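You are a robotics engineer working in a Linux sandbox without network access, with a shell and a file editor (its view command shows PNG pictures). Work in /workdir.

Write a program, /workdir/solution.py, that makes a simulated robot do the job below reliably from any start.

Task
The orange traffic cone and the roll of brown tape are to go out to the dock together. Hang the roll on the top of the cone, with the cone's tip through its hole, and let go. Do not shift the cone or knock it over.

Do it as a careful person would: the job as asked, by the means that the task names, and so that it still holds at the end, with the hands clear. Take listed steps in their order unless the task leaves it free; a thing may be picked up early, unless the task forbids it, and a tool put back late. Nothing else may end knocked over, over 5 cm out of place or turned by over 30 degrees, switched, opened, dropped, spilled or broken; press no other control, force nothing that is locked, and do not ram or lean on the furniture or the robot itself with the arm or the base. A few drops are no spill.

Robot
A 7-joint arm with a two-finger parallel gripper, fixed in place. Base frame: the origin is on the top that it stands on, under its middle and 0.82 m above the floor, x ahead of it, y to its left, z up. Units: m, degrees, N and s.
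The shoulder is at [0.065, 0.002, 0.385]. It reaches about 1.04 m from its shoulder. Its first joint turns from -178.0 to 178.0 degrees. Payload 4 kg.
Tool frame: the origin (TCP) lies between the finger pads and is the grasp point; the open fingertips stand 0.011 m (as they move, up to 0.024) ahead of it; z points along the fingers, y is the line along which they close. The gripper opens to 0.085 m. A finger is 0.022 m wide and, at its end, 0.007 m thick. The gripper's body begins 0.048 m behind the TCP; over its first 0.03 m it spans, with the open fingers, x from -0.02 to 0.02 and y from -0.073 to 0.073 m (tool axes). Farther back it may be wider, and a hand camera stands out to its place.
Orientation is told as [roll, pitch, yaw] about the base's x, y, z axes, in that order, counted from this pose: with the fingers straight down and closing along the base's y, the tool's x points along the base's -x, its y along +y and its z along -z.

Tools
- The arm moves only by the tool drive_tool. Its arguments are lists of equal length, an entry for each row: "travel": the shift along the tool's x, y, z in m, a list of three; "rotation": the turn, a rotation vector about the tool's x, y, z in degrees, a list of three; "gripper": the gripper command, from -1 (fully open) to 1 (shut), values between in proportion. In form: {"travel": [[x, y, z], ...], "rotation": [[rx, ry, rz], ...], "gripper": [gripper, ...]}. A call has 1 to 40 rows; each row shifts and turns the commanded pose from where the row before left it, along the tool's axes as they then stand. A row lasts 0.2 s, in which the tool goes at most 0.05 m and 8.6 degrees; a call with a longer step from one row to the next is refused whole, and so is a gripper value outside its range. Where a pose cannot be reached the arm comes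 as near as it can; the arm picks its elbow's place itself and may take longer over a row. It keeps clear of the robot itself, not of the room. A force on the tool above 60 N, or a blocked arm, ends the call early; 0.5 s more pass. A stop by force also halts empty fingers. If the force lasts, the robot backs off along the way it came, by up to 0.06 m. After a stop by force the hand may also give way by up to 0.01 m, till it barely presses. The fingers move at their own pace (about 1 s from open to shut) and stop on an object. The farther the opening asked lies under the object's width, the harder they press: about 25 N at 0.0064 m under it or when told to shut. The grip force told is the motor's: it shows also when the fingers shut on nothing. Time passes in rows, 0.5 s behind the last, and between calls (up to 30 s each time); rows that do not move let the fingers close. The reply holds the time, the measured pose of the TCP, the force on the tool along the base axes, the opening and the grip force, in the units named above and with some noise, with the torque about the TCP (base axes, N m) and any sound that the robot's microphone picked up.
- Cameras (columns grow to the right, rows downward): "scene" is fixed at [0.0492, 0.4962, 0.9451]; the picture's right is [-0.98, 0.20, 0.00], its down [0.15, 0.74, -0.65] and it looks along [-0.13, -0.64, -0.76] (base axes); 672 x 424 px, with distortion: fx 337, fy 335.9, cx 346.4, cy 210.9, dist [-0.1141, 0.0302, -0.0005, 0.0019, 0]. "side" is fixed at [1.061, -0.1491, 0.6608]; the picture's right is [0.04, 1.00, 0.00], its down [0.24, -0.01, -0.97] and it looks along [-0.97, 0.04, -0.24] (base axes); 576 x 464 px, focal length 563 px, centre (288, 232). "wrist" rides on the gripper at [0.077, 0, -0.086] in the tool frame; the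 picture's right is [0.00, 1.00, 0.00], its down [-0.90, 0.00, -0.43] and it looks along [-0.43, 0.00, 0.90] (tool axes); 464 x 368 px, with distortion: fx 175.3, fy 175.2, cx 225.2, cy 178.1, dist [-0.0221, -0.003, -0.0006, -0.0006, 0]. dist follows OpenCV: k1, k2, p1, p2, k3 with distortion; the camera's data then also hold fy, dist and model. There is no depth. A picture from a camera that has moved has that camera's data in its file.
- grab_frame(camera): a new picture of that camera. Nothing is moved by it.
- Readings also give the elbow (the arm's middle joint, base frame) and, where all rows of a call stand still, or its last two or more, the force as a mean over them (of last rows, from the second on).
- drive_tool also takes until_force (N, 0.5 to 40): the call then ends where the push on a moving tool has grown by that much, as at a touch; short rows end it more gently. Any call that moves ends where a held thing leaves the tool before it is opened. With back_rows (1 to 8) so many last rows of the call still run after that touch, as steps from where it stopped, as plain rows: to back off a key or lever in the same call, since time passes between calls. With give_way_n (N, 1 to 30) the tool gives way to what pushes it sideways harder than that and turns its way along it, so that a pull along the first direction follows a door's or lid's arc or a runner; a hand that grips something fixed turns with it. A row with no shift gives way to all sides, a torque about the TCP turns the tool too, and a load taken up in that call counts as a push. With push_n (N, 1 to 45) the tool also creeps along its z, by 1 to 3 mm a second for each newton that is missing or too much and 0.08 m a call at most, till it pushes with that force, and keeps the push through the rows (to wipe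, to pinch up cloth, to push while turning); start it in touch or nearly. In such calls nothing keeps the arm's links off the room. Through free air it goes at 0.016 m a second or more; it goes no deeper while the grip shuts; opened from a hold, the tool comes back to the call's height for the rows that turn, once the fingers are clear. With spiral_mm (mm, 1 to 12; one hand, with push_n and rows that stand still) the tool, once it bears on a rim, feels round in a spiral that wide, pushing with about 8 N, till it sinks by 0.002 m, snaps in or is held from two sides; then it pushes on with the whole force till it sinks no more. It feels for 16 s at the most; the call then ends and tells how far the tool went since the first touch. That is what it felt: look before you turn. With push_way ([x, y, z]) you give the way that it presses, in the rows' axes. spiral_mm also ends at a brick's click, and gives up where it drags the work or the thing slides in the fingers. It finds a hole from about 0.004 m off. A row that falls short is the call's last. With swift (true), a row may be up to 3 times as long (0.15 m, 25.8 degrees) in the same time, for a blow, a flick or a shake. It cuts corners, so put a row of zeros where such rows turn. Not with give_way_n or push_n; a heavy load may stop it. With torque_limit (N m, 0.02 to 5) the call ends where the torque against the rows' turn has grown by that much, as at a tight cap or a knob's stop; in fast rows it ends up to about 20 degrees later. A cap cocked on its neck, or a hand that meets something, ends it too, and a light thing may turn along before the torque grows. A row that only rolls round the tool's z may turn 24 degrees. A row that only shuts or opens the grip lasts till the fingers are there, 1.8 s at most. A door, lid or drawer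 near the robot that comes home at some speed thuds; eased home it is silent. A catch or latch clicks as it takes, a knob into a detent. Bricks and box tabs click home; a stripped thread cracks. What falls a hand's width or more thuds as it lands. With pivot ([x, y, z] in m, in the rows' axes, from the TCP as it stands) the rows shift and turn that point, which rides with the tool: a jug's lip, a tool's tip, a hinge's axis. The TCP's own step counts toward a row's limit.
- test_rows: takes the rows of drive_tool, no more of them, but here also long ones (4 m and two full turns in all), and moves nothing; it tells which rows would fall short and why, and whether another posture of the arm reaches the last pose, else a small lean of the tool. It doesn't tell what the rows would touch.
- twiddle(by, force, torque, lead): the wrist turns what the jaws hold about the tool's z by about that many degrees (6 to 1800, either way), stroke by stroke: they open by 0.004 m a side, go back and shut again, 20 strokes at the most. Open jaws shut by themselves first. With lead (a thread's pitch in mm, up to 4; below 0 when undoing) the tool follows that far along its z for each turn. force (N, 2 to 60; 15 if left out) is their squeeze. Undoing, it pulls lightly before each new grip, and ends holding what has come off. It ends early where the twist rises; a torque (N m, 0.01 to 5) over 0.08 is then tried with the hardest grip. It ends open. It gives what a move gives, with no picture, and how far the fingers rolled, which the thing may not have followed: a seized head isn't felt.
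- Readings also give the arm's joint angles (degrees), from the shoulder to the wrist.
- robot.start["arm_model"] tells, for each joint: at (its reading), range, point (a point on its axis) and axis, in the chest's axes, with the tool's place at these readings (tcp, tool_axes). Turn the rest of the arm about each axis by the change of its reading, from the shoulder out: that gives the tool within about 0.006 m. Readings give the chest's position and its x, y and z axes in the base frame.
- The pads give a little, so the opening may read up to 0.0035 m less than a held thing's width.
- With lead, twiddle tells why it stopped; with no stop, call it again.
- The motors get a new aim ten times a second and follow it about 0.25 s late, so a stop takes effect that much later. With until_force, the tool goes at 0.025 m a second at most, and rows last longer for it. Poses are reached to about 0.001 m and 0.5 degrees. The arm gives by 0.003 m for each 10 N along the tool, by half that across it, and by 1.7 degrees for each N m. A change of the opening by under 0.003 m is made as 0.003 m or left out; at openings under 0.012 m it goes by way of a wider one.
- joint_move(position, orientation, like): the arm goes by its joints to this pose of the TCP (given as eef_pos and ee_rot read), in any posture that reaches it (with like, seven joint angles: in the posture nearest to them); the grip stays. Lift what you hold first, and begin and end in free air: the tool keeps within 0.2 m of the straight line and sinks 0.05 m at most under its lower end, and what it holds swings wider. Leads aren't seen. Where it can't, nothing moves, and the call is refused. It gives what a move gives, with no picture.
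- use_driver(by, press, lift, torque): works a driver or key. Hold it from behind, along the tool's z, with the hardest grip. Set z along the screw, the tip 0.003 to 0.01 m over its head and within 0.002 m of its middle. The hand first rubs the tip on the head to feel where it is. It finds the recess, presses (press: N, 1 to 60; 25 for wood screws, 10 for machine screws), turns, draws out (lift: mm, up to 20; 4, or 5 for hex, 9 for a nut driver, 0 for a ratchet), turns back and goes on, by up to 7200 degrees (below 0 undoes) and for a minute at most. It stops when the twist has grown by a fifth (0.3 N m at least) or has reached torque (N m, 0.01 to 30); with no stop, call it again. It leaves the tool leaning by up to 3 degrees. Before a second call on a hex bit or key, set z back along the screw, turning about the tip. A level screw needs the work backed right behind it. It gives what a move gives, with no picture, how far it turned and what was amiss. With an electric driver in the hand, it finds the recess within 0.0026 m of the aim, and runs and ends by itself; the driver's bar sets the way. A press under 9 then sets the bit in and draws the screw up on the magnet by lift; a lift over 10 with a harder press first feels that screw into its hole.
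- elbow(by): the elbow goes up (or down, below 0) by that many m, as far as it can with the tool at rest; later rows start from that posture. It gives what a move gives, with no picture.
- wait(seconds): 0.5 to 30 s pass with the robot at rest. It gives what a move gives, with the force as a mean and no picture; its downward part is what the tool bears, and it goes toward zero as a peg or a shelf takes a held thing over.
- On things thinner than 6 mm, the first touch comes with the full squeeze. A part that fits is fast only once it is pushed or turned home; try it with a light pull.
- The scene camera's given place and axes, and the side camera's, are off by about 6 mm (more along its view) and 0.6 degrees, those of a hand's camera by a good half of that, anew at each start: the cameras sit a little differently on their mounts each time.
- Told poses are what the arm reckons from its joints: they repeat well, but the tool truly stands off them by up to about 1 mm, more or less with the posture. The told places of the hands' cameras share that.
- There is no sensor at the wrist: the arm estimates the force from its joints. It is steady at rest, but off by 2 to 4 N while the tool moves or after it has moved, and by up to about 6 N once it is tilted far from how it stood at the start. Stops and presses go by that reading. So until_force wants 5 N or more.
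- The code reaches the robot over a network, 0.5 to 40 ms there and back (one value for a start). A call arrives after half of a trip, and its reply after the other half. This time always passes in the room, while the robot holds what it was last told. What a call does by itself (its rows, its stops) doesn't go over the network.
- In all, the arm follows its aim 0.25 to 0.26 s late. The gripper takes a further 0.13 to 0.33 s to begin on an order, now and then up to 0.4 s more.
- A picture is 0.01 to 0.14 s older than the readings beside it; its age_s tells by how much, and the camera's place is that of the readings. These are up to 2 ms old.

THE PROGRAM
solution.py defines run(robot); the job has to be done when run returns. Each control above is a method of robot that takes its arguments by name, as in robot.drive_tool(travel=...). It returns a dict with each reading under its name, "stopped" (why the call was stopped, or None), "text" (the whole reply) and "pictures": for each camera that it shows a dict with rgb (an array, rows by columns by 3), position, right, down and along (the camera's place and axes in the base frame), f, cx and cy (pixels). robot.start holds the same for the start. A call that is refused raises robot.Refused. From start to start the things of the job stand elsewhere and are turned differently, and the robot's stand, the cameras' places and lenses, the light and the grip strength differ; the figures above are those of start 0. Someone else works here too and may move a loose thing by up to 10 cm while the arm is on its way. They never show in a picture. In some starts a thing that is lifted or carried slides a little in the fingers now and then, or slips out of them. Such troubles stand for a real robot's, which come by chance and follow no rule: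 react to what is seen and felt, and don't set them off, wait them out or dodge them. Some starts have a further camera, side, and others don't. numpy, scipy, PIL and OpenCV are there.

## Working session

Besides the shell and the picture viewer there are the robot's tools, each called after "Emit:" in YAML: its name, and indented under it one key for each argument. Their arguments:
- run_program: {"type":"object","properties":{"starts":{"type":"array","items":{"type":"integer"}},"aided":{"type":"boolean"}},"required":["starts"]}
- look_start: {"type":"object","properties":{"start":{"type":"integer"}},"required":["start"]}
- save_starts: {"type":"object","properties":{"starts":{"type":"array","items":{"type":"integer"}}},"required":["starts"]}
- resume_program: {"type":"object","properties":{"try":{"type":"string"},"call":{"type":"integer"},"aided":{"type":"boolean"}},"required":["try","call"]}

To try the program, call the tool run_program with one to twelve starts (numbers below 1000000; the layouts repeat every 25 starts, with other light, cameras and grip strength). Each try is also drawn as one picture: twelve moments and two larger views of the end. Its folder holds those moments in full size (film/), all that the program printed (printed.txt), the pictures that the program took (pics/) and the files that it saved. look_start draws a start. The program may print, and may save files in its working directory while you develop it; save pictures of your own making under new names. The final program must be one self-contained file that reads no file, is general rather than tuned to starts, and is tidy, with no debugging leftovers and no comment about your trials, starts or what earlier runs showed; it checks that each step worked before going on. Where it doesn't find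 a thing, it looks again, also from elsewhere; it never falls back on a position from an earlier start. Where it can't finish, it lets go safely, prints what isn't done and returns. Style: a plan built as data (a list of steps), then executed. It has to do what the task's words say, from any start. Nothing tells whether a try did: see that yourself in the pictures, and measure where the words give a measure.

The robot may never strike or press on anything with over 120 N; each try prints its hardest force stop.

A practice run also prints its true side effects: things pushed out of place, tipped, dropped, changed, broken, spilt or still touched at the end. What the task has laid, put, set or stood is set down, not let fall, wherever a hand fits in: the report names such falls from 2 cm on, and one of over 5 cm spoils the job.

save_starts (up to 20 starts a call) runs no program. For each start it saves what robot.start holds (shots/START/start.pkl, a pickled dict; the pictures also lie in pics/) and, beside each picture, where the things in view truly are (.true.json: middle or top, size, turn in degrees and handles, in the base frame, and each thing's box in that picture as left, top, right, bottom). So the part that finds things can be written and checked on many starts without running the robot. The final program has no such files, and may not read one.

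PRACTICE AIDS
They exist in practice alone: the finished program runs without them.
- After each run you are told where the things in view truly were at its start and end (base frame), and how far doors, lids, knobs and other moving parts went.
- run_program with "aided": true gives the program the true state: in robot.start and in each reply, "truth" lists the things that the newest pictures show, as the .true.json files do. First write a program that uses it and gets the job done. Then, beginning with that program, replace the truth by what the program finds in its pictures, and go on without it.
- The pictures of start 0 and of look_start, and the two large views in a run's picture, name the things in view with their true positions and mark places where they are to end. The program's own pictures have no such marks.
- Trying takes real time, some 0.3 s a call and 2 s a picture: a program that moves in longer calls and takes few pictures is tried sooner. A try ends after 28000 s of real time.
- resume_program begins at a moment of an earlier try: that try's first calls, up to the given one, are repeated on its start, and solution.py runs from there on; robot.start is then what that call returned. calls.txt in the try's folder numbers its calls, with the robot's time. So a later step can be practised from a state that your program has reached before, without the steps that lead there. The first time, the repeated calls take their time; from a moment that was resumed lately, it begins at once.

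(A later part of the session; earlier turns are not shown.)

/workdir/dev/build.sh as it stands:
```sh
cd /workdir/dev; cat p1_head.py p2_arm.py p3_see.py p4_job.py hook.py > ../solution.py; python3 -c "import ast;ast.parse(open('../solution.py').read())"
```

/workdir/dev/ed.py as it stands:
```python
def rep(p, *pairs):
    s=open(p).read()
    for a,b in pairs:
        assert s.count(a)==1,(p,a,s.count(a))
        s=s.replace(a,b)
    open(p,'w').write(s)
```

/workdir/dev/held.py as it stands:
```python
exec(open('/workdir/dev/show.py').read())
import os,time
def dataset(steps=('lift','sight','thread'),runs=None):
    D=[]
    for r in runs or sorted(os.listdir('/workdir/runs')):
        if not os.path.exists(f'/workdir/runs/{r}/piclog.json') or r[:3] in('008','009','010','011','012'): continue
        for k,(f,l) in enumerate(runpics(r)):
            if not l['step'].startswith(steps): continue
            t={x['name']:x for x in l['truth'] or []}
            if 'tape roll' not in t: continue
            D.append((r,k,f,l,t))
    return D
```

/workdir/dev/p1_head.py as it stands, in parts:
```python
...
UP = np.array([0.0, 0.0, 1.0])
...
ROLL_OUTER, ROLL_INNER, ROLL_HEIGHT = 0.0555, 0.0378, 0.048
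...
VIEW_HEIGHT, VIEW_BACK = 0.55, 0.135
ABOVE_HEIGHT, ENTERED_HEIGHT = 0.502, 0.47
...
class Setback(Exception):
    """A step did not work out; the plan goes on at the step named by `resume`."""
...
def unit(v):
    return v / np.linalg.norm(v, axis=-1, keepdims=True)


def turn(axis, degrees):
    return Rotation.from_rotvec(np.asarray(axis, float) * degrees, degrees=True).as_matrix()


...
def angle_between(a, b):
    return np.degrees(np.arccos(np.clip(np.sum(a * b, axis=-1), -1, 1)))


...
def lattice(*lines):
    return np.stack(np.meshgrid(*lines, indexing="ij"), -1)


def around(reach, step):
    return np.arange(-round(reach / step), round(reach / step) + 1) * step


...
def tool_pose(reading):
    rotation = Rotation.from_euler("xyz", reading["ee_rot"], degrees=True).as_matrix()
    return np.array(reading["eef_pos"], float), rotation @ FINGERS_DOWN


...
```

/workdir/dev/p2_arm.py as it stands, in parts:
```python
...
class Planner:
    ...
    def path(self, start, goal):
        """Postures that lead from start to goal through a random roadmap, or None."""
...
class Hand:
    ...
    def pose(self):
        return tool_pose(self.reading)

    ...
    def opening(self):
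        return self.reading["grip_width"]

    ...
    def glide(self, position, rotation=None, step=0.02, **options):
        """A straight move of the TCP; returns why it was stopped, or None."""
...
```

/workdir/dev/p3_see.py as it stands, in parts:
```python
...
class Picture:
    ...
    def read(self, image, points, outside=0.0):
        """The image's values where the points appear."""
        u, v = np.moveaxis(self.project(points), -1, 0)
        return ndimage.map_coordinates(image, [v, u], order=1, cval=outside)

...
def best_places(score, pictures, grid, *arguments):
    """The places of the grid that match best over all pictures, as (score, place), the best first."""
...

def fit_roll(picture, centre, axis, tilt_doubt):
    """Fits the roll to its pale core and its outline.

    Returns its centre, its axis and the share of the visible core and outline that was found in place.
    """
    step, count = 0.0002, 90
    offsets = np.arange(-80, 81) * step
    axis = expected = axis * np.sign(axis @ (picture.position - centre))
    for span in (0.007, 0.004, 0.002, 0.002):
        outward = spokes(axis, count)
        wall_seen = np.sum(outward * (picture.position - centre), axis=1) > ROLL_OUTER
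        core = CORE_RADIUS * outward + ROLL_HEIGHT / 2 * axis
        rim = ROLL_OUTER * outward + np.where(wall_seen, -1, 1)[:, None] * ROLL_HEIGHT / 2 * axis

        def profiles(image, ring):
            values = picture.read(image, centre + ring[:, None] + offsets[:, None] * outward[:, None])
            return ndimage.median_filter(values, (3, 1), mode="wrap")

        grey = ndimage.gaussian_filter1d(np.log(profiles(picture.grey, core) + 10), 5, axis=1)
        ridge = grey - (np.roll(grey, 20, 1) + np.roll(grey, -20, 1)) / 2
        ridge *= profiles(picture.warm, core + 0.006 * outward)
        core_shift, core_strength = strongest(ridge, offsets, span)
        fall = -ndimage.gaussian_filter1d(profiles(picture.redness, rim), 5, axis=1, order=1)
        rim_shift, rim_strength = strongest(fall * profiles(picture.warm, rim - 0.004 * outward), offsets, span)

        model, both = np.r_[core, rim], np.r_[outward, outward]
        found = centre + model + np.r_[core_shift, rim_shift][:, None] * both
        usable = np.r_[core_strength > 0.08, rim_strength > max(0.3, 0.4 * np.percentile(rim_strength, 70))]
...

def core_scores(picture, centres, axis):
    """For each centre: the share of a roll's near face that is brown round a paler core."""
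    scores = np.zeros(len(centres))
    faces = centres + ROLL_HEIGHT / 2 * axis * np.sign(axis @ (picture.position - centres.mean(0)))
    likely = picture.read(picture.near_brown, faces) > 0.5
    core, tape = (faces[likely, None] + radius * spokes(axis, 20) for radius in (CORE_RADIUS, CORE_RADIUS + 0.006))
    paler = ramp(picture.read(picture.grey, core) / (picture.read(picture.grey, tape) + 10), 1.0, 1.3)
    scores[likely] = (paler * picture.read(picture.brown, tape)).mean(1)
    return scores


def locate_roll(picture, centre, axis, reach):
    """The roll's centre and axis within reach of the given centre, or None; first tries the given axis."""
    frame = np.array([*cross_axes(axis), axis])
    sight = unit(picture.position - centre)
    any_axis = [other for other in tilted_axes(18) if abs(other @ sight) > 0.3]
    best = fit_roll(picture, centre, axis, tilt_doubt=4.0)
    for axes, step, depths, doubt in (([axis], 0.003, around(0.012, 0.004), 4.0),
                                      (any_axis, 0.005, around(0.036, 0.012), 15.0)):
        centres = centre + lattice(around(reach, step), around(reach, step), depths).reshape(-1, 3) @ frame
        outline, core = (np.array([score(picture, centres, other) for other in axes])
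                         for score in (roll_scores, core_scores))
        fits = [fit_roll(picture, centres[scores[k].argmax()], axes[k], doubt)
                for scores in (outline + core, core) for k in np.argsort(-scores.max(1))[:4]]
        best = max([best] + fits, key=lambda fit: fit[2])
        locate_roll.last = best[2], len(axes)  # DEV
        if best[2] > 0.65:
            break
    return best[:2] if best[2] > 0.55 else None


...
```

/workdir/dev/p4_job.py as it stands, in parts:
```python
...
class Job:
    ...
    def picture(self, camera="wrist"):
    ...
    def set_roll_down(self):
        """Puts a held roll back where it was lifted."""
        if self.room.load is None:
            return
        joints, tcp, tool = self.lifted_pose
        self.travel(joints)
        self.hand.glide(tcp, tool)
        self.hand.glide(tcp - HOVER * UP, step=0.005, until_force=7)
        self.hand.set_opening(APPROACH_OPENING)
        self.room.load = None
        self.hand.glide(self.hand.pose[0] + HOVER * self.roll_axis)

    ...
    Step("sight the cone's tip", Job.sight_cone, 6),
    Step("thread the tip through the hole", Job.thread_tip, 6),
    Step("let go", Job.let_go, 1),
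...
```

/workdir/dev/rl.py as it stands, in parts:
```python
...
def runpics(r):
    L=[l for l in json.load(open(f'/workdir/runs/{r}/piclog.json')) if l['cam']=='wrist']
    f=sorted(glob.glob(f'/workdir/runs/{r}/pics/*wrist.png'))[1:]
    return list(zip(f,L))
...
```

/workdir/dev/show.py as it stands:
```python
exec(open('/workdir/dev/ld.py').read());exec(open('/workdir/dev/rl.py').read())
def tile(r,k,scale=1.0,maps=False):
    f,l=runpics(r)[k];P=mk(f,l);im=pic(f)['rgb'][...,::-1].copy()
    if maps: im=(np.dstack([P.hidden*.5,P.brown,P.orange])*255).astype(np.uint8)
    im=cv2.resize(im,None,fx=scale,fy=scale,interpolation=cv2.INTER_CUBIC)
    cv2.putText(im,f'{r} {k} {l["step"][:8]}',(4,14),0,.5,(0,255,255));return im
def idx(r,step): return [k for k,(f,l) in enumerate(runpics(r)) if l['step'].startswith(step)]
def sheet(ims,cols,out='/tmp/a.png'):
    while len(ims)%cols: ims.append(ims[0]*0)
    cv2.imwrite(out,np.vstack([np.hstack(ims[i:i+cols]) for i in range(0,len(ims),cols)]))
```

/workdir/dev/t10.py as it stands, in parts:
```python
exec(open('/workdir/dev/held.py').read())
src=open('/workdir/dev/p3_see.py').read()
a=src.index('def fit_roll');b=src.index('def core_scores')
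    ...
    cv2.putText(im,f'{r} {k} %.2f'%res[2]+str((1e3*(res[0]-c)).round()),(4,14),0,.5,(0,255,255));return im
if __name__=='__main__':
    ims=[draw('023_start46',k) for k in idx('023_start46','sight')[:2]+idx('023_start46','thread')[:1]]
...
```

View /tmp/a.png

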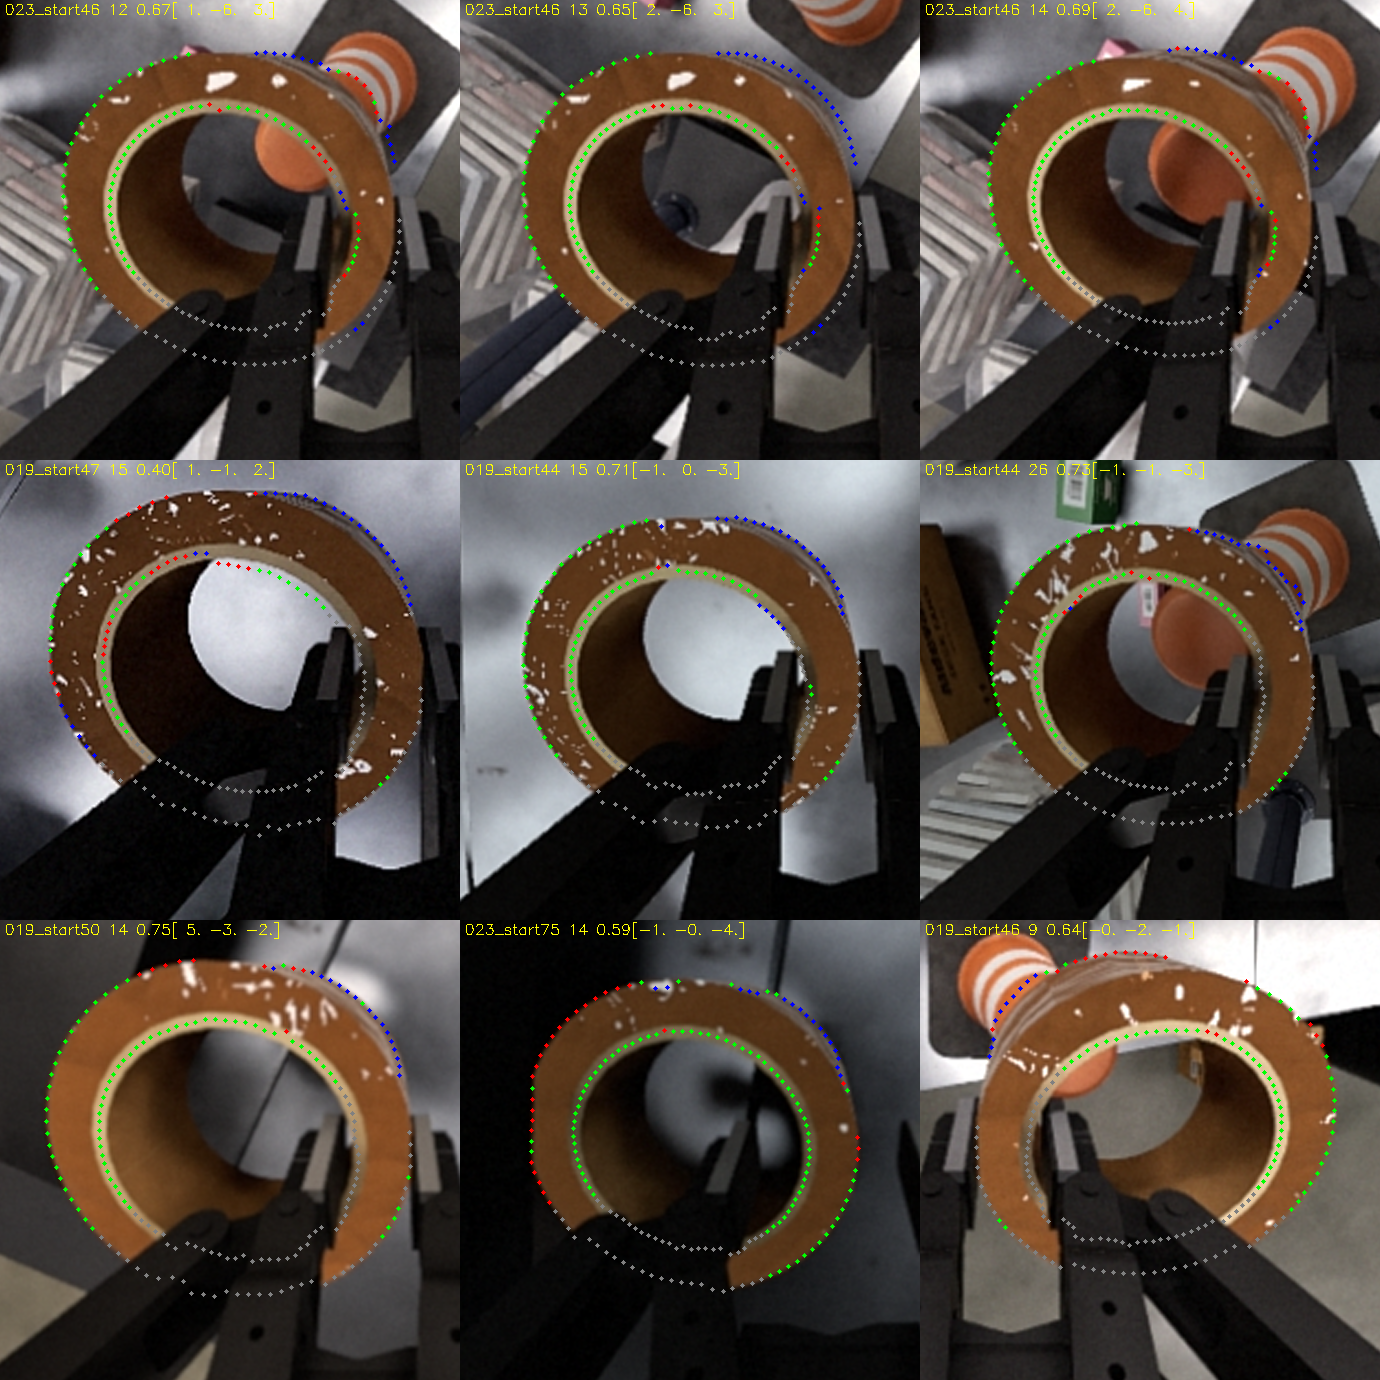

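```bash
cd /workdir/dev; cat > t11.py <<'E'
exec(open('/workdir/dev/held.py').read())
import pickle
def build():
    D=[]
    for r in sorted(os.listdir('/workdir/runs')):
        if r[:3] not in ('015','019','022','023') or not os.path.exists(f'/workdir/runs/{r}/piclog.json'): continue
        n=0
        for k,(f,l) in enumerate(runpics(r)):
            t=[x for x in l['truth'] or [] if x['name']=='tape roll']
            if not t: continue
            t=t[0];tcp,tool=tool_pose(l['reading']);c=np.array(t['centre']);w=l['reading']['grip_width']
            if np.linalg.norm((tcp-c)[:2])>0.075 or tcp[2]-c[2]>0.16 or w<0.012 or w>0.06: continue
            if r[:3]=='022' and w>0.03: continue
            D.append((r,k,f,l,c,t['tilt']))
    return D
src=open('/workdir/dev/p3_see.py').read()
a=src.index('def fit_roll');b=src.index('def core_scores');base=src[a:b]
def variant(*pairs):
    s=base
    for x,y in pairs:
        assert x in s,x
        s=s.replace(x,y)
    g=dict(globals());exec(s,g);return g['fit_roll']
TOP=lambda k:("axis=1) > ROLL_OUTER\n","axis=1) > ROLL_OUTER + %g * np.linalg.norm(picture.position - centre)\n"%k)
MIN=("ridge = grey - (np.roll(grey, 20, 1) + np.roll(grey, -20, 1)) / 2","ridge = grey - np.maximum(np.roll(grey, 20, 1), np.roll(grey, -20, 1))")
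def evaluate(V,D):
    rng=np.random.default_rng(0);E={n:[] for n in V}
    for r,k,f,l,c,tilt in D:
        P=mk(f,l);tcp,tool=tool_pose(l['reading']);out=unit((tcp-c)*[1,1,0]);tilt=min(tilt,180-tilt)
        held=l['reading']['grip_width']<0.03
        ax=turn(np.cross(UP,out),tilt if c[2]>0.3 else -tilt)@UP
        g=c+rng.normal(0,0.002,3);ax=unit(ax+rng.normal(0,0.03,3))
        for n,fn in V.items():
            o=fn(P,g,ax,4.0);o=fn(P,o[0],o[1],4.0)
            E[n].append((r,k,held,tool.T@(o[0]-c)*1e3,o[2],angle_between(o[1],UP)-tilt,abs(np.degrees(np.arcsin(tool[2,0])))))
    for n,e in E.items():
        med={r:np.median([x[3] for x in e if x[0]==r],axis=0) for r in set(x[0] for x in e)}
        for name,sel in (('held<20',lambda x:x[2] and x[6]<17),('held>20',lambda x:x[2] and x[6]>=17),('lying',lambda x:not x[2])):
            s=[x for x in e if sel(x)];d=np.array([np.linalg.norm(x[3]-med[x[0]]) for x in s]);sh=np.array([x[4] for x in s]);ti=np.abs([x[5] for x in s])
            print('%-8s %-8s n %3d err med %.2f p90 %.2f p98 %.2f >3mm %2d | share p2 %.2f p10 %.2f med %.2f | tilt p90 %.1f'%(n,name,len(s),*np.percentile(d,[50,90,98]),(d>3).sum(),*np.percentile(sh,[2,10,50]),np.percentile(ti,90)))
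    return E
if __name__=='__main__':
    D=build();print(len(D))
    V={'A':variant(),'top.2':variant(TOP(.2)),'top.3':variant(TOP(.3)),'top+min':variant(TOP(.2),MIN)}
    evaluate(V,D)
E
time python3 t11.py
```

```text
456
A        held<20  n 107 err med 0.85 p90 1.70 p98 7.00 >3mm  4 | share p2 0.43 p10 0.65 med 0.77 | tilt p90 1.4
A        held>20  n 213 err med 0.74 p90 1.32 p98 2.21 >3mm  3 | share p2 0.68 p10 0.79 med 0.90 | tilt p90 1.9
A        lying    n 136 err med 1.02 p90 2.38 p98 2.98 >3mm  3 | share p2 0.42 p10 0.75 med 0.93 | tilt p90 2.3
top.2    held<20  n 107 err med 0.85 p90 1.68 p98 5.64 >3mm  4 | share p2 0.75 p10 0.78 med 0.88 | tilt p90 1.4
top.2    held>20  n 213 err med 0.74 p90 1.32 p98 2.20 >3mm  3 | share p2 0.69 p10 0.82 med 0.90 | tilt p90 1.9
top.2    lying    n 136 err med 1.05 p90 2.43 p98 3.06 >3mm  4 | share p2 0.57 p10 0.79 med 0.94 | tilt p90 2.4
top.3    held<20  n 107 err med 0.85 p90 1.75 p98 5.49 >3mm  4 | share p2 0.75 p10 0.79 med 0.88 | tilt p90 1.4
top.3    held>20  n 213 err med 0.74 p90 1.32 p98 2.20 >3mm  3 | share p2 0.69 p10 0.82 med 0.90 | tilt p90 1.9
top.3    lying    n 136 err med 1.05 p90 2.43 p98 3.06 >3mm  4 | share p2 0.57 p10 0.79 med 0.94 | tilt p90 2.3
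top+min  held<20  n 107 err med 0.82 p90 1.87 p98 2.55 >3mm  2 | share p2 0.63 p10 0.70 med 0.81 | tilt p90 1.4
top+min  held>20  n 213 err med 0.75 p90 1.51 p98 2.50 >3mm  2 | share p2 0.70 p10 0.77 med 0.87 | tilt p90 1.5
top+min  lying    n 136 err med 0.93 p90 2.02 p98 2.96 >3mm  2 | share p2 0.55 p10 0.78 med 0.89 | tilt p90 2.8
real	3m25.530s
user	3m25.071s
sys	0m0.171s
```

```bash
cd /workdir/dev; cat > t12.py <<'E'
__name__='x'
exec(open('/workdir/dev/t11.py').read())
D=build()
HALF=("ridge = grey - (np.roll(grey, 20, 1) + np.roll(grey, -20, 1)) / 2","inner, outer = np.roll(grey, 20, 1), np.roll(grey, -20, 1); ridge = np.minimum(grey - (inner + outer) / 2, 2 * (grey - np.maximum(inner, outer)))")
V={'top.25':variant(TOP(.25)),'top+min':variant(TOP(.25),MIN),'top+half':variant(TOP(.25),HALF)}
E=evaluate(V,D)
for n,e in E.items():
    med={r:np.median([x[3] for x in e if x[0]==r],axis=0) for r in set(x[0] for x in e)}
    for x in e:
        if np.linalg.norm(x[3]-med[x[0]])>2.7 or x[4]<0.62: print(n,x[0],x[1],'held' if x[2] else 'lying',(x[3]-med[x[0]]).round(1),'%.2f'%x[4],'%.1f'%x[5])
E
time python3 t12.py
```

```text
top.25   held<20  n 107 err med 0.85 p90 1.75 p98 5.56 >3mm  4 | share p2 0.75 p10 0.79 med 0.88 | tilt p90 1.4
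top.25   held>20  n 213 err med 0.74 p90 1.32 p98 2.20 >3mm  3 | share p2 0.69 p10 0.82 med 0.90 | tilt p90 1.9
top.25   lying    n 136 err med 1.05 p90 2.43 p98 3.06 >3mm  4 | share p2 0.57 p10 0.79 med 0.94 | tilt p90 2.4
top+min  held<20  n 107 err med 0.82 p90 1.89 p98 2.55 >3mm  2 | share p2 0.63 p10 0.70 med 0.81 | tilt p90 1.4
top+min  held>20  n 213 err med 0.75 p90 1.51 p98 2.50 >3mm  2 | share p2 0.70 p10 0.77 med 0.87 | tilt p90 1.5
top+min  lying    n 136 err med 0.92 p90 2.02 p98 2.96 >3mm  2 | share p2 0.55 p10 0.78 med 0.89 | tilt p90 2.8
top+half held<20  n 107 err med 0.84 p90 1.71 p98 2.71 >3mm  2 | share p2 0.67 p10 0.73 med 0.82 | tilt p90 1.5
top+half held>20  n 213 err med 0.68 p90 1.23 p98 1.91 >3mm  1 | share p2 0.71 p10 0.79 med 0.88 | tilt p90 1.9
top+half lying    n 136 err med 1.08 p90 2.27 p98 2.91 >3mm  2 | share p2 0.59 p10 0.80 med 0.91 | tilt p90 2.5
top.25 015_start22 5 lying [-2.3 -1.4  1.1] 0.99 4.3
top.25 015_start23 26 held [0.7 3.8 5.5] 0.52 4.7
top.25 015_start27 6 lying [ 2.6 -0.6 -2.6] 0.62 1.3
top.25 015_start31 9 held [ 0.4  1.  -0.6] 0.60 -1.0
top.25 019_start43 5 lying [-2.2 -1.4  1.7] 0.97 4.6
top.25 019_start44 5 lying [-0.9 -2.6  1.1] 0.88 1.5
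top.25 019_start44 6 lying [-1.  -2.6 -0.1] 0.91 0.1
top.25 019_start47 15 held [  2.3   8.  -12.6] 0.44 8.9
top.25 019_start48 22 held [ 14.2 -19.7  -6.3] 0.19 23.0
top.25 019_start49 5 lying [-2.4 -0.8  1.6] 0.99 3.9
top.25 019_start50 6 lying [-0.8  0.2 -0.7] 0.44 6.0
top.25 019_start51 7 lying [-2.6 -0.6  1.2] 0.97 4.0
top.25 022_start41 50 held [ 2.8 -1.7  2.6] 0.29 -10.8
top.25 023_start46 12 held [ 1.3  3.6 -4.9] 0.77 -2.9
top.25 023_start46 13 held [ 1.9  3.4 -4.2] 0.80 -2.9
top.25 023_start46 20 lying [-3.  -6.  -6.7] 0.24 -5.4
top.25 023_start46 21 held [-4.6 -6.  -9.5] 0.29 -7.7
top.25 023_start75 6 lying [ 0.1 -1.1  2.6] 0.69 2.1
top.25 023_start75 7 lying [ 0.1 -0.6  0.8] 0.46 7.3
top+min 015_start31 9 held [-0.1  0.6 -0.2] 0.54 -1.1
top+min 019_start42 8 lying [ 1.4  0.3 -2.6] 0.88 2.9
top+min 019_start42 17 held [ 1.  -0.1 -3.2] 0.85 -1.1
top+min 019_start44 5 lying [-0.3 -3.3 -0. ] 0.83 0.6
top+min 019_start44 6 lying [-0.8 -2.8 -0.1] 0.86 0.6
top+min 019_start50 5 lying [ 0.1 -0.3 -1.7] 0.53 0.3
top+min 019_start50 6 lying [-0.1 -0.1 -0.9] 0.56 0.1
top+min 022_start41 31 held [-0.1  0.2 -0.4] 0.62 0.7
top+min 022_start41 50 held [ 1.7 -1.6  4. ] 0.26 -11.7
top+min 022_start47 43 held [ 0.4 -1.9 -2.9] 0.82 2.0
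top+min 023_start38 22 lying [ 2.  -2.1  0. ] 0.92 0.2
top+min 023_start38 23 lying [ 2.  -1.9  0.1] 0.94 0.3
top+min 023_start38 24 lying [ 2.2 -1.8  0.4] 0.95 0.3
top+min 023_start46 20 lying [-0.6 -3.2 -8.7] 0.15 -5.8
top+min 023_start46 21 held [-6.3 -6.2  5.5] 0.00 -11.2
top+min 023_start75 6 lying [ 2.  -1.9  0. ] 0.58 2.2
top+min 023_start75 7 lying [ 0.7 -0.7  0.6] 0.54 0.9
top+half 015_start31 9 held [ 0.6  1.3 -1.2] 0.52 -1.3
top+half 019_start43 5 lying [-2.  -1.4  1.2] 0.97 4.8
top+half 019_start44 5 lying [-1.1 -2.7  1.3] 0.87 1.7
top+half 019_start44 6 lying [-1.1 -2.7  0. ] 0.86 0.3
top+half 019_start44 7 lying [-0.9 -2.6 -0.1] 0.90 0.2
top+half 019_start45 11 held [ 0.6 -1.1 -2.5] 0.84 -1.2
top+half 019_start50 5 lying [ 0.2 -0.3 -1.4] 0.60 1.6
top+half 019_start50 6 lying [-0.4 -0.1 -0.5] 0.58 1.1
top+half 022_start41 50 held [ 2.1 -1.2  3.8] 0.28 -12.0
top+half 023_start38 23 lying [ 1.9 -1.9  0.1] 0.96 0.6
top+half 023_start38 24 lying [ 2.2 -1.9  0.2] 0.98 0.7
top+half 023_start46 16 held [ 1.5  2.1 -2.2] 0.85 -1.5
top+half 023_start46 20 lying [-2.8 -5.5 -8.8] 0.21 -6.6
top+half 023_start46 21 held [-5.3 -7.6  6.7] 0.00 -8.8
top+half 023_start53 8 lying [-1.6 -2.2  0.3] 0.99 4.1
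top+half 023_start75 6 lying [ 2. -2. -0.] 0.59 2.8
top+half 023_start75 7 lying [ 0.6 -0.8  0.6] 0.57 0.8
real	2m35.134s
user	2m34.889s
sys	0m0.187s
```

```bash
cd /workdir/dev; python3 - <<'E'
from ed import rep
rep('p3_see.py',
("        wall_seen = np.sum(outward * (picture.position - centre), axis=1) > ROLL_OUTER\n",
 "        sight = picture.position - centre\n        wall_seen = outward @ sight > ROLL_OUTER + 0.25 * np.linalg.norm(sight)  # when grazed, it only glints\n"),
("        ridge = grey - (np.roll(grey, 20, 1) + np.roll(grey, -20, 1)) / 2\n",
 "        rises = grey - np.array([np.roll(grey, 20, 1), np.roll(grey, -20, 1)])\n        ridge = np.minimum(rises.mean(0), 2 * rises.min(0))\n"))
E
cat > t13.py <<'E'
__name__='x'
exec(open('/workdir/dev/t11.py').read())
mode=sys.argv[1];rng=np.random.default_rng(3)
if mode=='held':
    D=[d for d in build() if d[3]['reading']['grip_width']<0.03 and (d[0][:3]!='015' or d[0]=='015_start31') and (d[0][:3]!='022' or d[5]>5 or d[1]%5==0)];E=[]
    for r,k,f,l,c,tilt in D:
        P=mk(f,l);tcp,tool=tool_pose(l['reading']);out=unit((tcp-c)*[1,1,0]);tilt=min(tilt,180-tilt)
        if r[:3]=='022':
            g=np.r_[(tcp-0.046*out)[:2],0.124];ax=UP
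        else:
            ax=turn(np.cross(UP,out),(6 if c[2]>0.3 else 0)+rng.uniform(0,20))@UP;g=c+rng.normal(0,0.002,3)+rng.uniform(0,0.02)*UP
        s=locate_roll(P,g,ax,0.018)
        E.append((r,k,None if s is None else tool.T@(s[0]-c)*1e3,locate_roll.last,None if s is None else angle_between(s[1],UP),tilt))
    for r,k,e,last,t,tilt in E:
        med=np.median([x[2] for x in E if x[0]==r and x[2] is not None],axis=0)
        if e is None or np.linalg.norm(e-med)>2.5 or last[0]<0.68 or tilt>9: print(r,k,None if e is None else (e-med).round(1),'%.2f/%d'%last,t if t is None else round(t),tilt)
    print(len(E))
else:
    S=[]
    for r in ('022_start44','023_start46','021_start48'):
        for k,(f,l) in list(enumerate(runpics(r)))[-75::3]:
            P=mk(f,l)
            grid=lattice(around(1.1,0.01),around(1.1,0.01),[0.024])[:,:,0]
            for sc,c in best_places(roll_scores,[P],grid)[:1]:
                locate_roll(P,c,UP,0.05);S.append((locate_roll.last[0],r,k))
    for r in ('019_start44','019_start43','019_start45','019_start46','019_start47','019_start49','019_start51','015_start20','015_start23'):
        f,l=runpics(r)[0];P=mk(f,l);c=[t['centre'] for t in l['truth'] if t['name']=='traffic cone'][0]
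        locate_roll(P,np.r_[c[:2],0.434],UP,0.03);S.append((locate_roll.last[0],r,'bare tip'))
    print(len(S));[print('%.2f'%s[0],*s[1:]) for s in sorted(S,key=lambda s:-s[0])[:12]]
E
(timeout 560 python3 t13.py held > /tmp/h.txt 2>&1 &  timeout 560 python3 t13.py false > /tmp/f.txt 2>&1; wait); cat /tmp/h.txt; echo; cat /tmp/f.txt
```

```text
015_start31 9 [ 0.6  1.7 -1.5] 0.57/52 4 6
015_start31 10 [0.5 0.1 0. ] 0.65/1 9 8
019_start42 17 [-1.  -2.3  2.1] 0.76/1 9 6
019_start45 15 [-0.2  1.7  2.1] 0.87/1 9 6
022_start29 10 None 0.37/51 None 0
022_start29 30 None 0.00/51 None 0
022_start29 35 None 0.24/51 None 0
022_start29 46 [1.4 1.  0.3] 0.88/1 10 10
022_start29 51 [-0.2  0.4  0.2] 0.88/1 9 10
022_start29 55 None 0.40/52 None 0
022_start35 16 None 0.37/47 None 22
022_start38 25 None 0.00/51 None 0
022_start41 10 None 0.00/53 None 0
022_start41 15 None 0.18/53 None 0
022_start41 20 None 0.31/51 None 0
022_start41 30 None 0.29/53 None 0
022_start41 50 [ 0.3  0.  -0.2] 0.91/50 27 27
022_start44 15 None 0.24/52 None 0
022_start44 20 None 0.00/51 None 0
022_start44 25 None 0.00/52 None 0
022_start44 26 [0.6 1.2 1.1] 0.89/1 19 21
022_start44 30 None 0.20/53 None 0
022_start46 15 None 0.00/51 None 0
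022_start46 16 [ 0.5 -0.2  0. ] 0.79/1 13 14
023_start46 21 [-1.1 -0.4 -0.1] 0.76/45 32 32
174

84
0.36 019_start45 bare tip
0.31 015_start20 bare tip
0.29 019_start44 bare tip
0.29 023_start46 81
0.27 023_start46 108
0.26 021_start48 104
0.21 022_start44 132
0.19 021_start48 125
0.18 023_start46 75
0.18 023_start46 84
0.17 023_start46 78
0.16 023_start46 132
```

```bash
cd /workdir/dev; python3 - <<'E'
from ed import rep
rep('p3_see.py',("best[2] > 0.65:","best[2] > 0.7:"),("best[2] > 0.55 else","best[2] > 0.48 else"))
rep('p4_job.py',("""            if self.room.load is None:
                setback.resume = "draw the hand back"
            else:
                self.hand.glide(self.hand.pose[0] + (VIEW_HEIGHT - ENTERED_HEIGHT) * UP, step=0.008)
            raise
""","""            if self.room.load is None:
                raise Setback(setback, resume="draw the hand back")
            self.hand.glide(self.hand.pose[0] + (VIEW_HEIGHT - ENTERED_HEIGHT) * UP, step=0.008)
            self.unfit_holds.append(tuple(self.grasp[1:]))
            if len(self.unfit_holds) % 3 == 0:
                raise Setback(f"{setback}; trying another hold", resume="find the roll")
            raise
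"""),("Job.thread_tip, 6)","Job.thread_tip, 8)"))
E
sh build.sh
```

```text
(no output)
```

Emit:
run_program:
  starts: [48,50,52,54,55,56,57,58,59,60,61,62]
  aided: true

```text
start 48: the program ran to its end; ended at 185 s after 133 calls; force stops 0; side effects: none; picture: runs/024_start48/film.png
truly, at the start (base frame, m): tape roll middle [0.782, 0.216, 0.024], turned -130.0 degrees; traffic cone middle [0.333, 0.019, 0.23], turned 113.0 degrees
truly, at the end (base frame, m): tape roll middle [0.333, 0.017, 0.43], turned 2.0 degrees; traffic cone middle [0.333, 0.019, 0.23], turned 113.0 degrees
   14 survey 1.576 [0.7849 0.2153 0.024 ] [0. 0. 1.] true [0.782 0.216 0.024] 0
   14 grasp [0.0594 0.9982 0.    ] -1 20 [ 0.0063 17.8708  7.4363] [ 33.1472  66.4075  29.2308  47.7416 -22.1314  51.8861 -17.0555] 
   ! 28 drive_tool 36.0 [0.7835, 0.2605, 0.1157] 0.0 stopped in row 5: the held thing left the tool; the commanded pose is now the measured one
lift the roll: the roll slipped out of the fingers
   40 survey 1.586 [0.7902 0.2063 0.024 ] [0. 0. 1.] true [0.785 0.215 0.024] 0
   40 grasp [-0.7479 -0.6638  0.    ] 1 30 [ 0.007  20.4838  7.2669] [ 37.7213  66.2867  29.9235  53.3872   2.098   55.1504 -76.2041] 
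straddle its wall: the roll has moved
reach over the roll: no clear way to the roll is known
   60 survey 1.5719 [0.8397 0.1464 0.024 ] [0. 0. 1.] true [0.841 0.158 0.024] 0
reach over the roll: no clear way to the roll is known
   71 survey 1.6307 [0.8439 0.1619 0.024 ] [0. 0. 1.] true [0.841 0.158 0.024] 0
   71 grasp [-0.5506 -0.8348  0.    ] 1 30 [ 0.0436 19.4093  4.166 ] [-141.5338  -79.7551 -104.2393   51.2075  -59.9902   58.1994  -26.8158] 
   ! 87 drive_tool 122.3 [0.8125, 0.1194, 0.1575] 0.0 heard: thud / stopped in row 8: the held thing left the tool; the commanded pose is now the measured one
lift the roll: the roll slipped out of the fingers
   98 survey 1.6124 [0.7985 0.1815 0.024 ] [0. 0. 1.] true [0.8   0.185 0.024] 0
   98 grasp [-0.5506 -0.8348  0.    ] 1 30 [ 0.0564 25.4371  2.4665] [-139.2916  -68.3581 -127.7698   63.1831  -33.362    43.9409  -35.6347] 
   111 place [ 0.1736 -0.9848  0.    ] [ 0.0577 21.4624  0.5659] [-146.2011   25.7078 -141.7021   95.9846   -1.9957   79.7596   23.9   ] 
   OFF 114 [-148.   23. -145.   90.  -10.   78.   20.] [-141.2, 24.3, -142.7, 90.5, -5.9, 76.9, 15.9] from [-138.0, -9.0, -129.5, 81.0, -20.9, 67.7, 3.8]
Done: the roll hangs on the cone.

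start 50: the program ran to its end; ended at 99 s after 69 calls; force stops 0; side effects: none; picture: runs/024_start50/film.png
truly, at the start (base frame, m): tape roll middle [0.036, 0.255, 0.024], turned 81.0 degrees; traffic cone middle [0.131, -0.396, 0.23], turned 1.0 degrees
truly, at the end (base frame, m): tape roll middle [0.13, -0.394, 0.429], turned 120.0 degrees; traffic cone middle [0.131, -0.396, 0.23], turned 1.0 degrees
   18 survey 1.4735 [0.0408 0.2523 0.024 ] [0. 0. 1.] true [0.036 0.255 0.024] 0
   18 grasp [-0.4476  0.8942  0.    ] 1 12 [ 0.0211 15.5374  5.2965] [ 56.6241  37.4503 -40.9734 127.7256  25.8784  30.043   90.9675] 
straddle its wall: the roll has moved
   26 grasp [0.3158 0.9488 0.    ] 1 12 [ 0.0297 11.1816  4.5198] [ 52.1222  52.612  -69.6243 132.153   73.2599  40.4295 -10.9261] 
   40 place [-0.342   0.9397  0.    ] [ 0.062  15.5454  0.5005] [-43.6679   0.0385  27.9937  76.8546  11.1088  96.5766 -83.5059] 
Done: the roll hangs on the cone.

start 52: the program ran to its end; ended at 95 s after 75 calls; force stops 0; side effects: none; picture: runs/024_start52/film.png
truly, at the start (base frame, m): tape roll middle [0.677, 0.129, 0.024], turned 175.0 degrees; traffic cone middle [0.329, 0.021, 0.23], turned 147.0 degrees
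truly, at the end (base frame, m): tape roll middle [0.328, 0.019, 0.43], turned -158.0 degrees; traffic cone middle [0.329, 0.021, 0.23], turned 147.0 degrees
   15 survey 1.5145 [0.6805 0.1239 0.024 ] [0. 0. 1.] true [0.677 0.129 0.024] 0
   15 grasp [-0.5506 -0.8348  0.    ] 1 20 [ 0.0522 39.4885  2.4734] [ 47.4822  59.1938  58.0838  90.9778 -51.363   42.6466 -10.1403] 
   ! 28 drive_tool 34.6 [0.6477, 0.0899, 0.1096] 0.0 stopped in row 5: the held thing left the tool; the commanded pose is now the measured one
lift the roll: the roll slipped out of the fingers
   40 survey 1.4694 [0.6713 0.1178 0.024 ] [0. 0. 1.] true [0.677 0.12  0.024] 0
   40 grasp [-0.7479 -0.6638  0.    ] 1 20 [ 0.0525 38.5354  1.8778] [ 46.853   57.0311  51.9395  89.0707 -35.7583  42.7217 -38.3129] 
   53 place [-0.1736 -0.9848  0.    ] [ 0.059  17.4744  0.3865] [ 35.6482 -25.9499  23.8617  95.4177   9.3171  86.8288 -12.6179] 
   58 roll share 0.66/49 w 0.0221 [0.3243 0.0206 0.5493] tilt 6 ERR [ 2.3 -5.4  0.3] true tilt 6
Done: the roll hangs on the cone.

start 54: the program ran to its end; ended at 74 s after 53 calls; force stops 0; side effects: none; picture: runs/024_start54/film.png
truly, at the start (base frame, m): tape roll middle [-0.004, -0.366, 0.024], turned 64.0 degrees; traffic cone middle [0.317, 0.167, 0.23], turned 40.0 degrees
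truly, at the end (base frame, m): tape roll middle [0.315, 0.167, 0.429], turned -74.0 degrees; traffic cone middle [0.317, 0.167, 0.23], turned 40.0 degrees
   16 survey 1.5715 [ 0.0007 -0.3628  0.024 ] [0. 0. 1.] true [-0.004 -0.366  0.024] 0
   16 grasp [ 0.6638 -0.7479  0.    ] -1 12 [ 0.0614 18.9712  1.0164] [-46.2394  44.8684  60.0456 124.9775 -60.8079  34.1285   9.0106] 
   29 place [-1.  0.  0.] [ 0.0608 16.7318  0.4027] [ 39.1015 -14.0679   3.9965  88.3898  -4.128   94.127   49.8185] 
   38 roll share 0.61/52 w 0.0212 [0.2973 0.0338 0.5491] tilt 6 ERR [-1.7  2.8  0.1] true tilt 5
Done: the roll hangs on the cone.

start 55: the program ran to its end; ended at 62 s after 51 calls; force stops 0; side effects: none; picture: runs/024_start55/film.png
truly, at the start (base frame, m): tape roll middle [0.73, 0.12, 0.024], turned 22.0 degrees; traffic cone middle [0.306, 0.017, 0.23], turned -64.0 degrees
truly, at the end (base frame, m): tape roll middle [0.307, 0.015, 0.429], turned 93.0 degrees; traffic cone middle [0.306, 0.017, 0.23], turned -64.0 degrees
   15 survey 1.5683 [0.729 0.133 0.024] [0. 0. 1.] true [0.73  0.12  0.024] 0
   15 grasp [-0.8942 -0.4476  0.    ] 1 30 [ 0.0572 28.3997  2.5791] [ 53.1139  76.2867  74.5917  69.1912 -45.8238  63.3809 -58.8266] 
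   29 place [-0. -1.  0.] [ 0.0582 20.4426  0.5734] [ 33.9484 -35.6269  23.8275 101.4931  10.0085  80.385   -1.8278] 
Done: the roll hangs on the cone.

start 56: the program ran to its end; ended at 137 s after 103 calls; force stops 0; side effects: none; picture: runs/024_start56/film.png
truly, at the start (base frame, m): tape roll middle [0.557, -0.461, 0.024], turned -64.0 degrees; traffic cone middle [0.407, -0.161, 0.23], turned 135.0 degrees
truly, at the end (base frame, m): tape roll middle [0.405, -0.161, 0.43], turned -74.0 degrees; traffic cone middle [0.407, -0.161, 0.23], turned 135.0 degrees
   17 survey 1.5591 [ 0.5597 -0.4701  0.024 ] [0. 0. 1.] true [ 0.557 -0.461  0.024] 0
   17 grasp [-0.8942 -0.4476  0.    ] 1 12 [ 0.0591 27.575   1.1949] [-62.3532  61.068  -38.8805  67.1503  47.3087  55.2089 -46.0738] 
   ! 29 drive_tool 35.4 [0.5162, -0.4797, 0.1512] 0.0 stopped in row 8: the held thing left the tool; the commanded pose is now the measured one
lift the roll: the roll slipped out of the fingers
   41 survey 1.5346 [ 0.5516 -0.4476  0.024 ] [0. 0. 1.] true [ 0.558 -0.45   0.024] 0
   41 grasp [-0.9488  0.3158  0.    ] -1 12 [ 0.0615 20.5383  0.4895] [-52.0221  61.5659  -6.7557  53.0767  -4.6616  71.6106 121.7485] 
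   54 place [-0.9397  0.342   0.    ] [ 0.0606 15.0115  0.1976] [-53.2699   0.305  -18.5767  76.0771  -9.4564  97.7853  99.5343] 
   ! 55 joint_move 71.8 [0.5009, -0.463, 0.327] 0.0 stopped: the held thing left the tool; the commanded pose is now the measured one
carry the roll to the cone: the roll slipped out of the fingers
   66 survey 1.4135 [ 0.5598 -0.4481  0.024 ] [0. 0. 1.] true [ 0.553 -0.449  0.024] 0
   66 grasp [-0.8348  0.5506  0.    ] -1 12 [ 0.0597 23.2246  0.6222] [-47.3064  58.9491   2.9902  58.4493 -15.3943  66.6551 112.1114] 
   80 place [-0.866  0.5    0.   ] [ 0.06   14.5717  0.2883] [-25.8662  -1.1042   9.5871  78.212  -11.9993  96.4751  89.2362] 
Done: the roll hangs on the cone.

start 57: the program ran to its end; ended at 57 s after 51 calls; force stops 0; side effects: none; picture: runs/024_start57/film.png
truly, at the start (base frame, m): tape roll middle [0.729, 0.052, 0.024], turned -38.0 degrees; traffic cone middle [0.436, 0.107, 0.23], turned -84.0 degrees
truly, at the end (base frame, m): tape roll middle [0.436, 0.105, 0.43], turned -44.0 degrees; traffic cone middle [0.436, 0.107, 0.23], turned -84.0 degrees
   16 survey 1.5088 [0.7369 0.055  0.024 ] [0. 0. 1.] true [0.729 0.052 0.024] 0
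   16 grasp [ 0.6638 -0.7479  0.    ] 1 12 [ 0.0627 20.0024  0.6705] [ -8.0662  62.769  -15.8529  52.0047   7.0177  57.4233  40.043 ] 
   29 place [ 0.5   -0.866  0.   ] [ 0.0605 16.8807  0.2124] [ 12.0347   8.7668  14.5282  67.3996 -14.4024  98.4485  34.7164] 
Done: the roll hangs on the cone.

start 58: the program ran to its end; ended at 62 s after 51 calls; force stops 0; side effects: none; picture: runs/024_start58/film.png
truly, at the start (base frame, m): tape roll middle [0.751, 0.138, 0.024], turned 127.0 degrees; traffic cone middle [0.408, 0.057, 0.23], turned -136.0 degrees
truly, at the end (base frame, m): tape roll middle [0.406, 0.059, 0.43], turned 98.0 degrees; traffic cone middle [0.408, 0.057, 0.23], turned -136.0 degrees
   15 survey 1.583 [0.7503 0.1393 0.024 ] [0. 0. 1.] true [0.751 0.138 0.024] 0
   15 grasp [-0.9488  0.3158  0.    ] -1 20 [ 0.0449 26.7607  2.7565] [-15.9909  66.2992 -49.6124  65.5215  33.0692  53.3389  46.9944] 
   29 place [-0.766   0.6428  0.    ] [ 0.0589 25.8032  0.4181] [ 16.3787 -13.0958   5.8228  90.1134  -5.9121  82.7248  33.2818] 
Done: the roll hangs on the cone.

start 59: the program ran to its end; ended at 98 s after 76 calls; force stops 0; side effects: none; picture: runs/024_start59/film.png
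truly, at the start (base frame, m): tape roll middle [0.688, 0.095, 0.024], turned -156.0 degrees; traffic cone middle [0.332, 0.04, 0.23], turned 118.0 degrees
truly, at the end (base frame, m): tape roll middle [0.33, 0.041, 0.43], turned -128.0 degrees; traffic cone middle [0.332, 0.04, 0.23], turned 118.0 degrees
   15 survey 1.4742 [0.6856 0.0974 0.024 ] [0. 0. 1.] true [0.688 0.095 0.024] 0
   15 grasp [0.0594 0.9982 0.    ] -1 12 [ 0.0258 32.4885  4.1559] [ 42.5612  63.6643  60.3864  76.9791 -59.9397  59.3208  19.6831] 
   29 place [-0.866  0.5    0.   ] [ 0.0608 14.2503  0.4716] [ 14.5026 -18.9798   2.7977  91.3877  -3.0641  94.6904  41.7656] 
   ! 30 joint_move 39.2 [0.6221, 0.1597, 0.3436] 0.0 heard: thud / stopped: the held thing left the tool; the commanded pose is now the measured one
carry the roll to the cone: the roll slipped out of the fingers
   41 survey 1.5762 [0.5764 0.2016 0.024 ] [0. 0. 1.] true [0.584 0.201 0.024] 0
   41 grasp [-0.4476  0.8942  0.    ] -1 12 [ 0.0684 43.4351  0.6513] [ 53.4189  49.0127  45.3302  98.8767 -54.2881  42.2514  44.8178] 
   54 place [-0.866  0.5    0.   ] [ 0.0608 14.0971  0.4739] [ 13.5929 -19.118    2.5568  91.5445  -3.5301  94.5091  40.5048] 
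Done: the roll hangs on the cone.

start 60: the program ran to its end; ended at 77 s after 60 calls; force stops 0; side effects: none; picture: runs/024_start60/film.png
truly, at the start (base frame, m): tape roll middle [0.704, 0.195, 0.024], turned 44.0 degrees; traffic cone middle [0.319, 0.12, 0.23], turned -108.0 degrees
truly, at the end (base frame, m): tape roll middle [0.321, 0.119, 0.43], turned 140.0 degrees; traffic cone middle [0.319, 0.12, 0.23], turned -108.0 degrees
   14 survey 1.5624 [0.7054 0.2029 0.024 ] [0. 0. 1.] true [0.704 0.195 0.024] 0
   14 grasp [-0.9982  0.0594  0.    ] -1 12 [ 0.0259 27.0202  4.0289] [ -3.3733  61.0724 -37.3131  66.041   24.9468  56.9037  57.4262] 
straddle its wall: the roll has moved
   23 grasp [-0.7479 -0.6638  0.    ] 1 30 [ 0.0647 39.804   2.3491] [ 68.2008  76.386   81.3151  91.995  -60.5236  54.8682 -32.9546] 
   38 place [ 0.6428 -0.766   0.    ] [ 0.0592 23.1545  0.4407] [ 58.9287 -24.0809  43.359   94.9324  -6.1374  81.2778  35.4345] 
Done: the roll hangs on the cone.

start 61: the program ran to its end; ended at 63 s after 50 calls; force stops 0; side effects: none; picture: runs/024_start61/film.png
truly, at the start (base frame, m): tape roll middle [0.309, 0.643, 0.024], turned -119.0 degrees; traffic cone middle [0.223, 0.215, 0.23], turned -103.0 degrees
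truly, at the end (base frame, m): tape roll middle [0.225, 0.213, 0.429], turned -57.0 degrees; traffic cone middle [0.223, 0.215, 0.23], turned -103.0 degrees
   14 survey 1.5603 [0.299  0.6452 0.024 ] [0. 0. 1.] true [0.309 0.643 0.024] 0
   14 grasp [-0.3158 -0.9488  0.    ] 1 12 [ 0.0368 23.1086  3.0481] [ 88.7782  61.9779  33.2302  58.2173 -18.6832  65.46   -82.0563] 
   28 place [ 0.6428 -0.766   0.    ] [ 0.0605 13.3416  0.6536] [ 64.7044 -15.9874  18.8159  89.0498   0.2661  93.9394  -1.8233] 
Done: the roll hangs on the cone.

start 62: the program ran to its end; ended at 75 s after 56 calls; force stops 0; side effects: none; picture: runs/024_start62/film.png
truly, at the start (base frame, m): tape roll middle [0.87, 0.104, 0.024], turned -133.0 degrees; traffic cone middle [0.535, 0.126, 0.23], turned -170.0 degrees
truly, at the end (base frame, m): tape roll middle [0.537, 0.125, 0.43], turned -92.0 degrees; traffic cone middle [0.535, 0.126, 0.23], turned -170.0 degrees
   16 survey 1.6093 [0.8755 0.1117 0.024 ] [0. 0. 1.] true [0.87  0.104 0.024] 0
   16 grasp [ 0.2009 -0.9796  0.    ] 1 30 [ 0.0084 18.0603  7.505 ] [-10.1684  71.4914 -40.6873  48.4938  48.0382  41.4047 -13.5146] 
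   23 roll share 0.67/44 w 0.0484 [0.8626 0.0501 0.0234] tilt 3 ERR [ 1.6  1.1 -0.6] true tilt 0
straddle its wall: the roll has moved
   24 grasp [ 0.2009 -0.9796  0.    ] 1 30 [ 0.0325 20.4507  4.6492] [-14.4796  68.0814 -33.21    53.2459  35.8624  36.5586  -3.9675] 
   36 place [ 0.6428 -0.766   0.    ] [ 0.0581 25.1918  0.4254] [-45.479   32.3322 -78.3267  62.3835  12.9053  82.3977  29.014 ] 
Done: the roll hangs on the cone.
```

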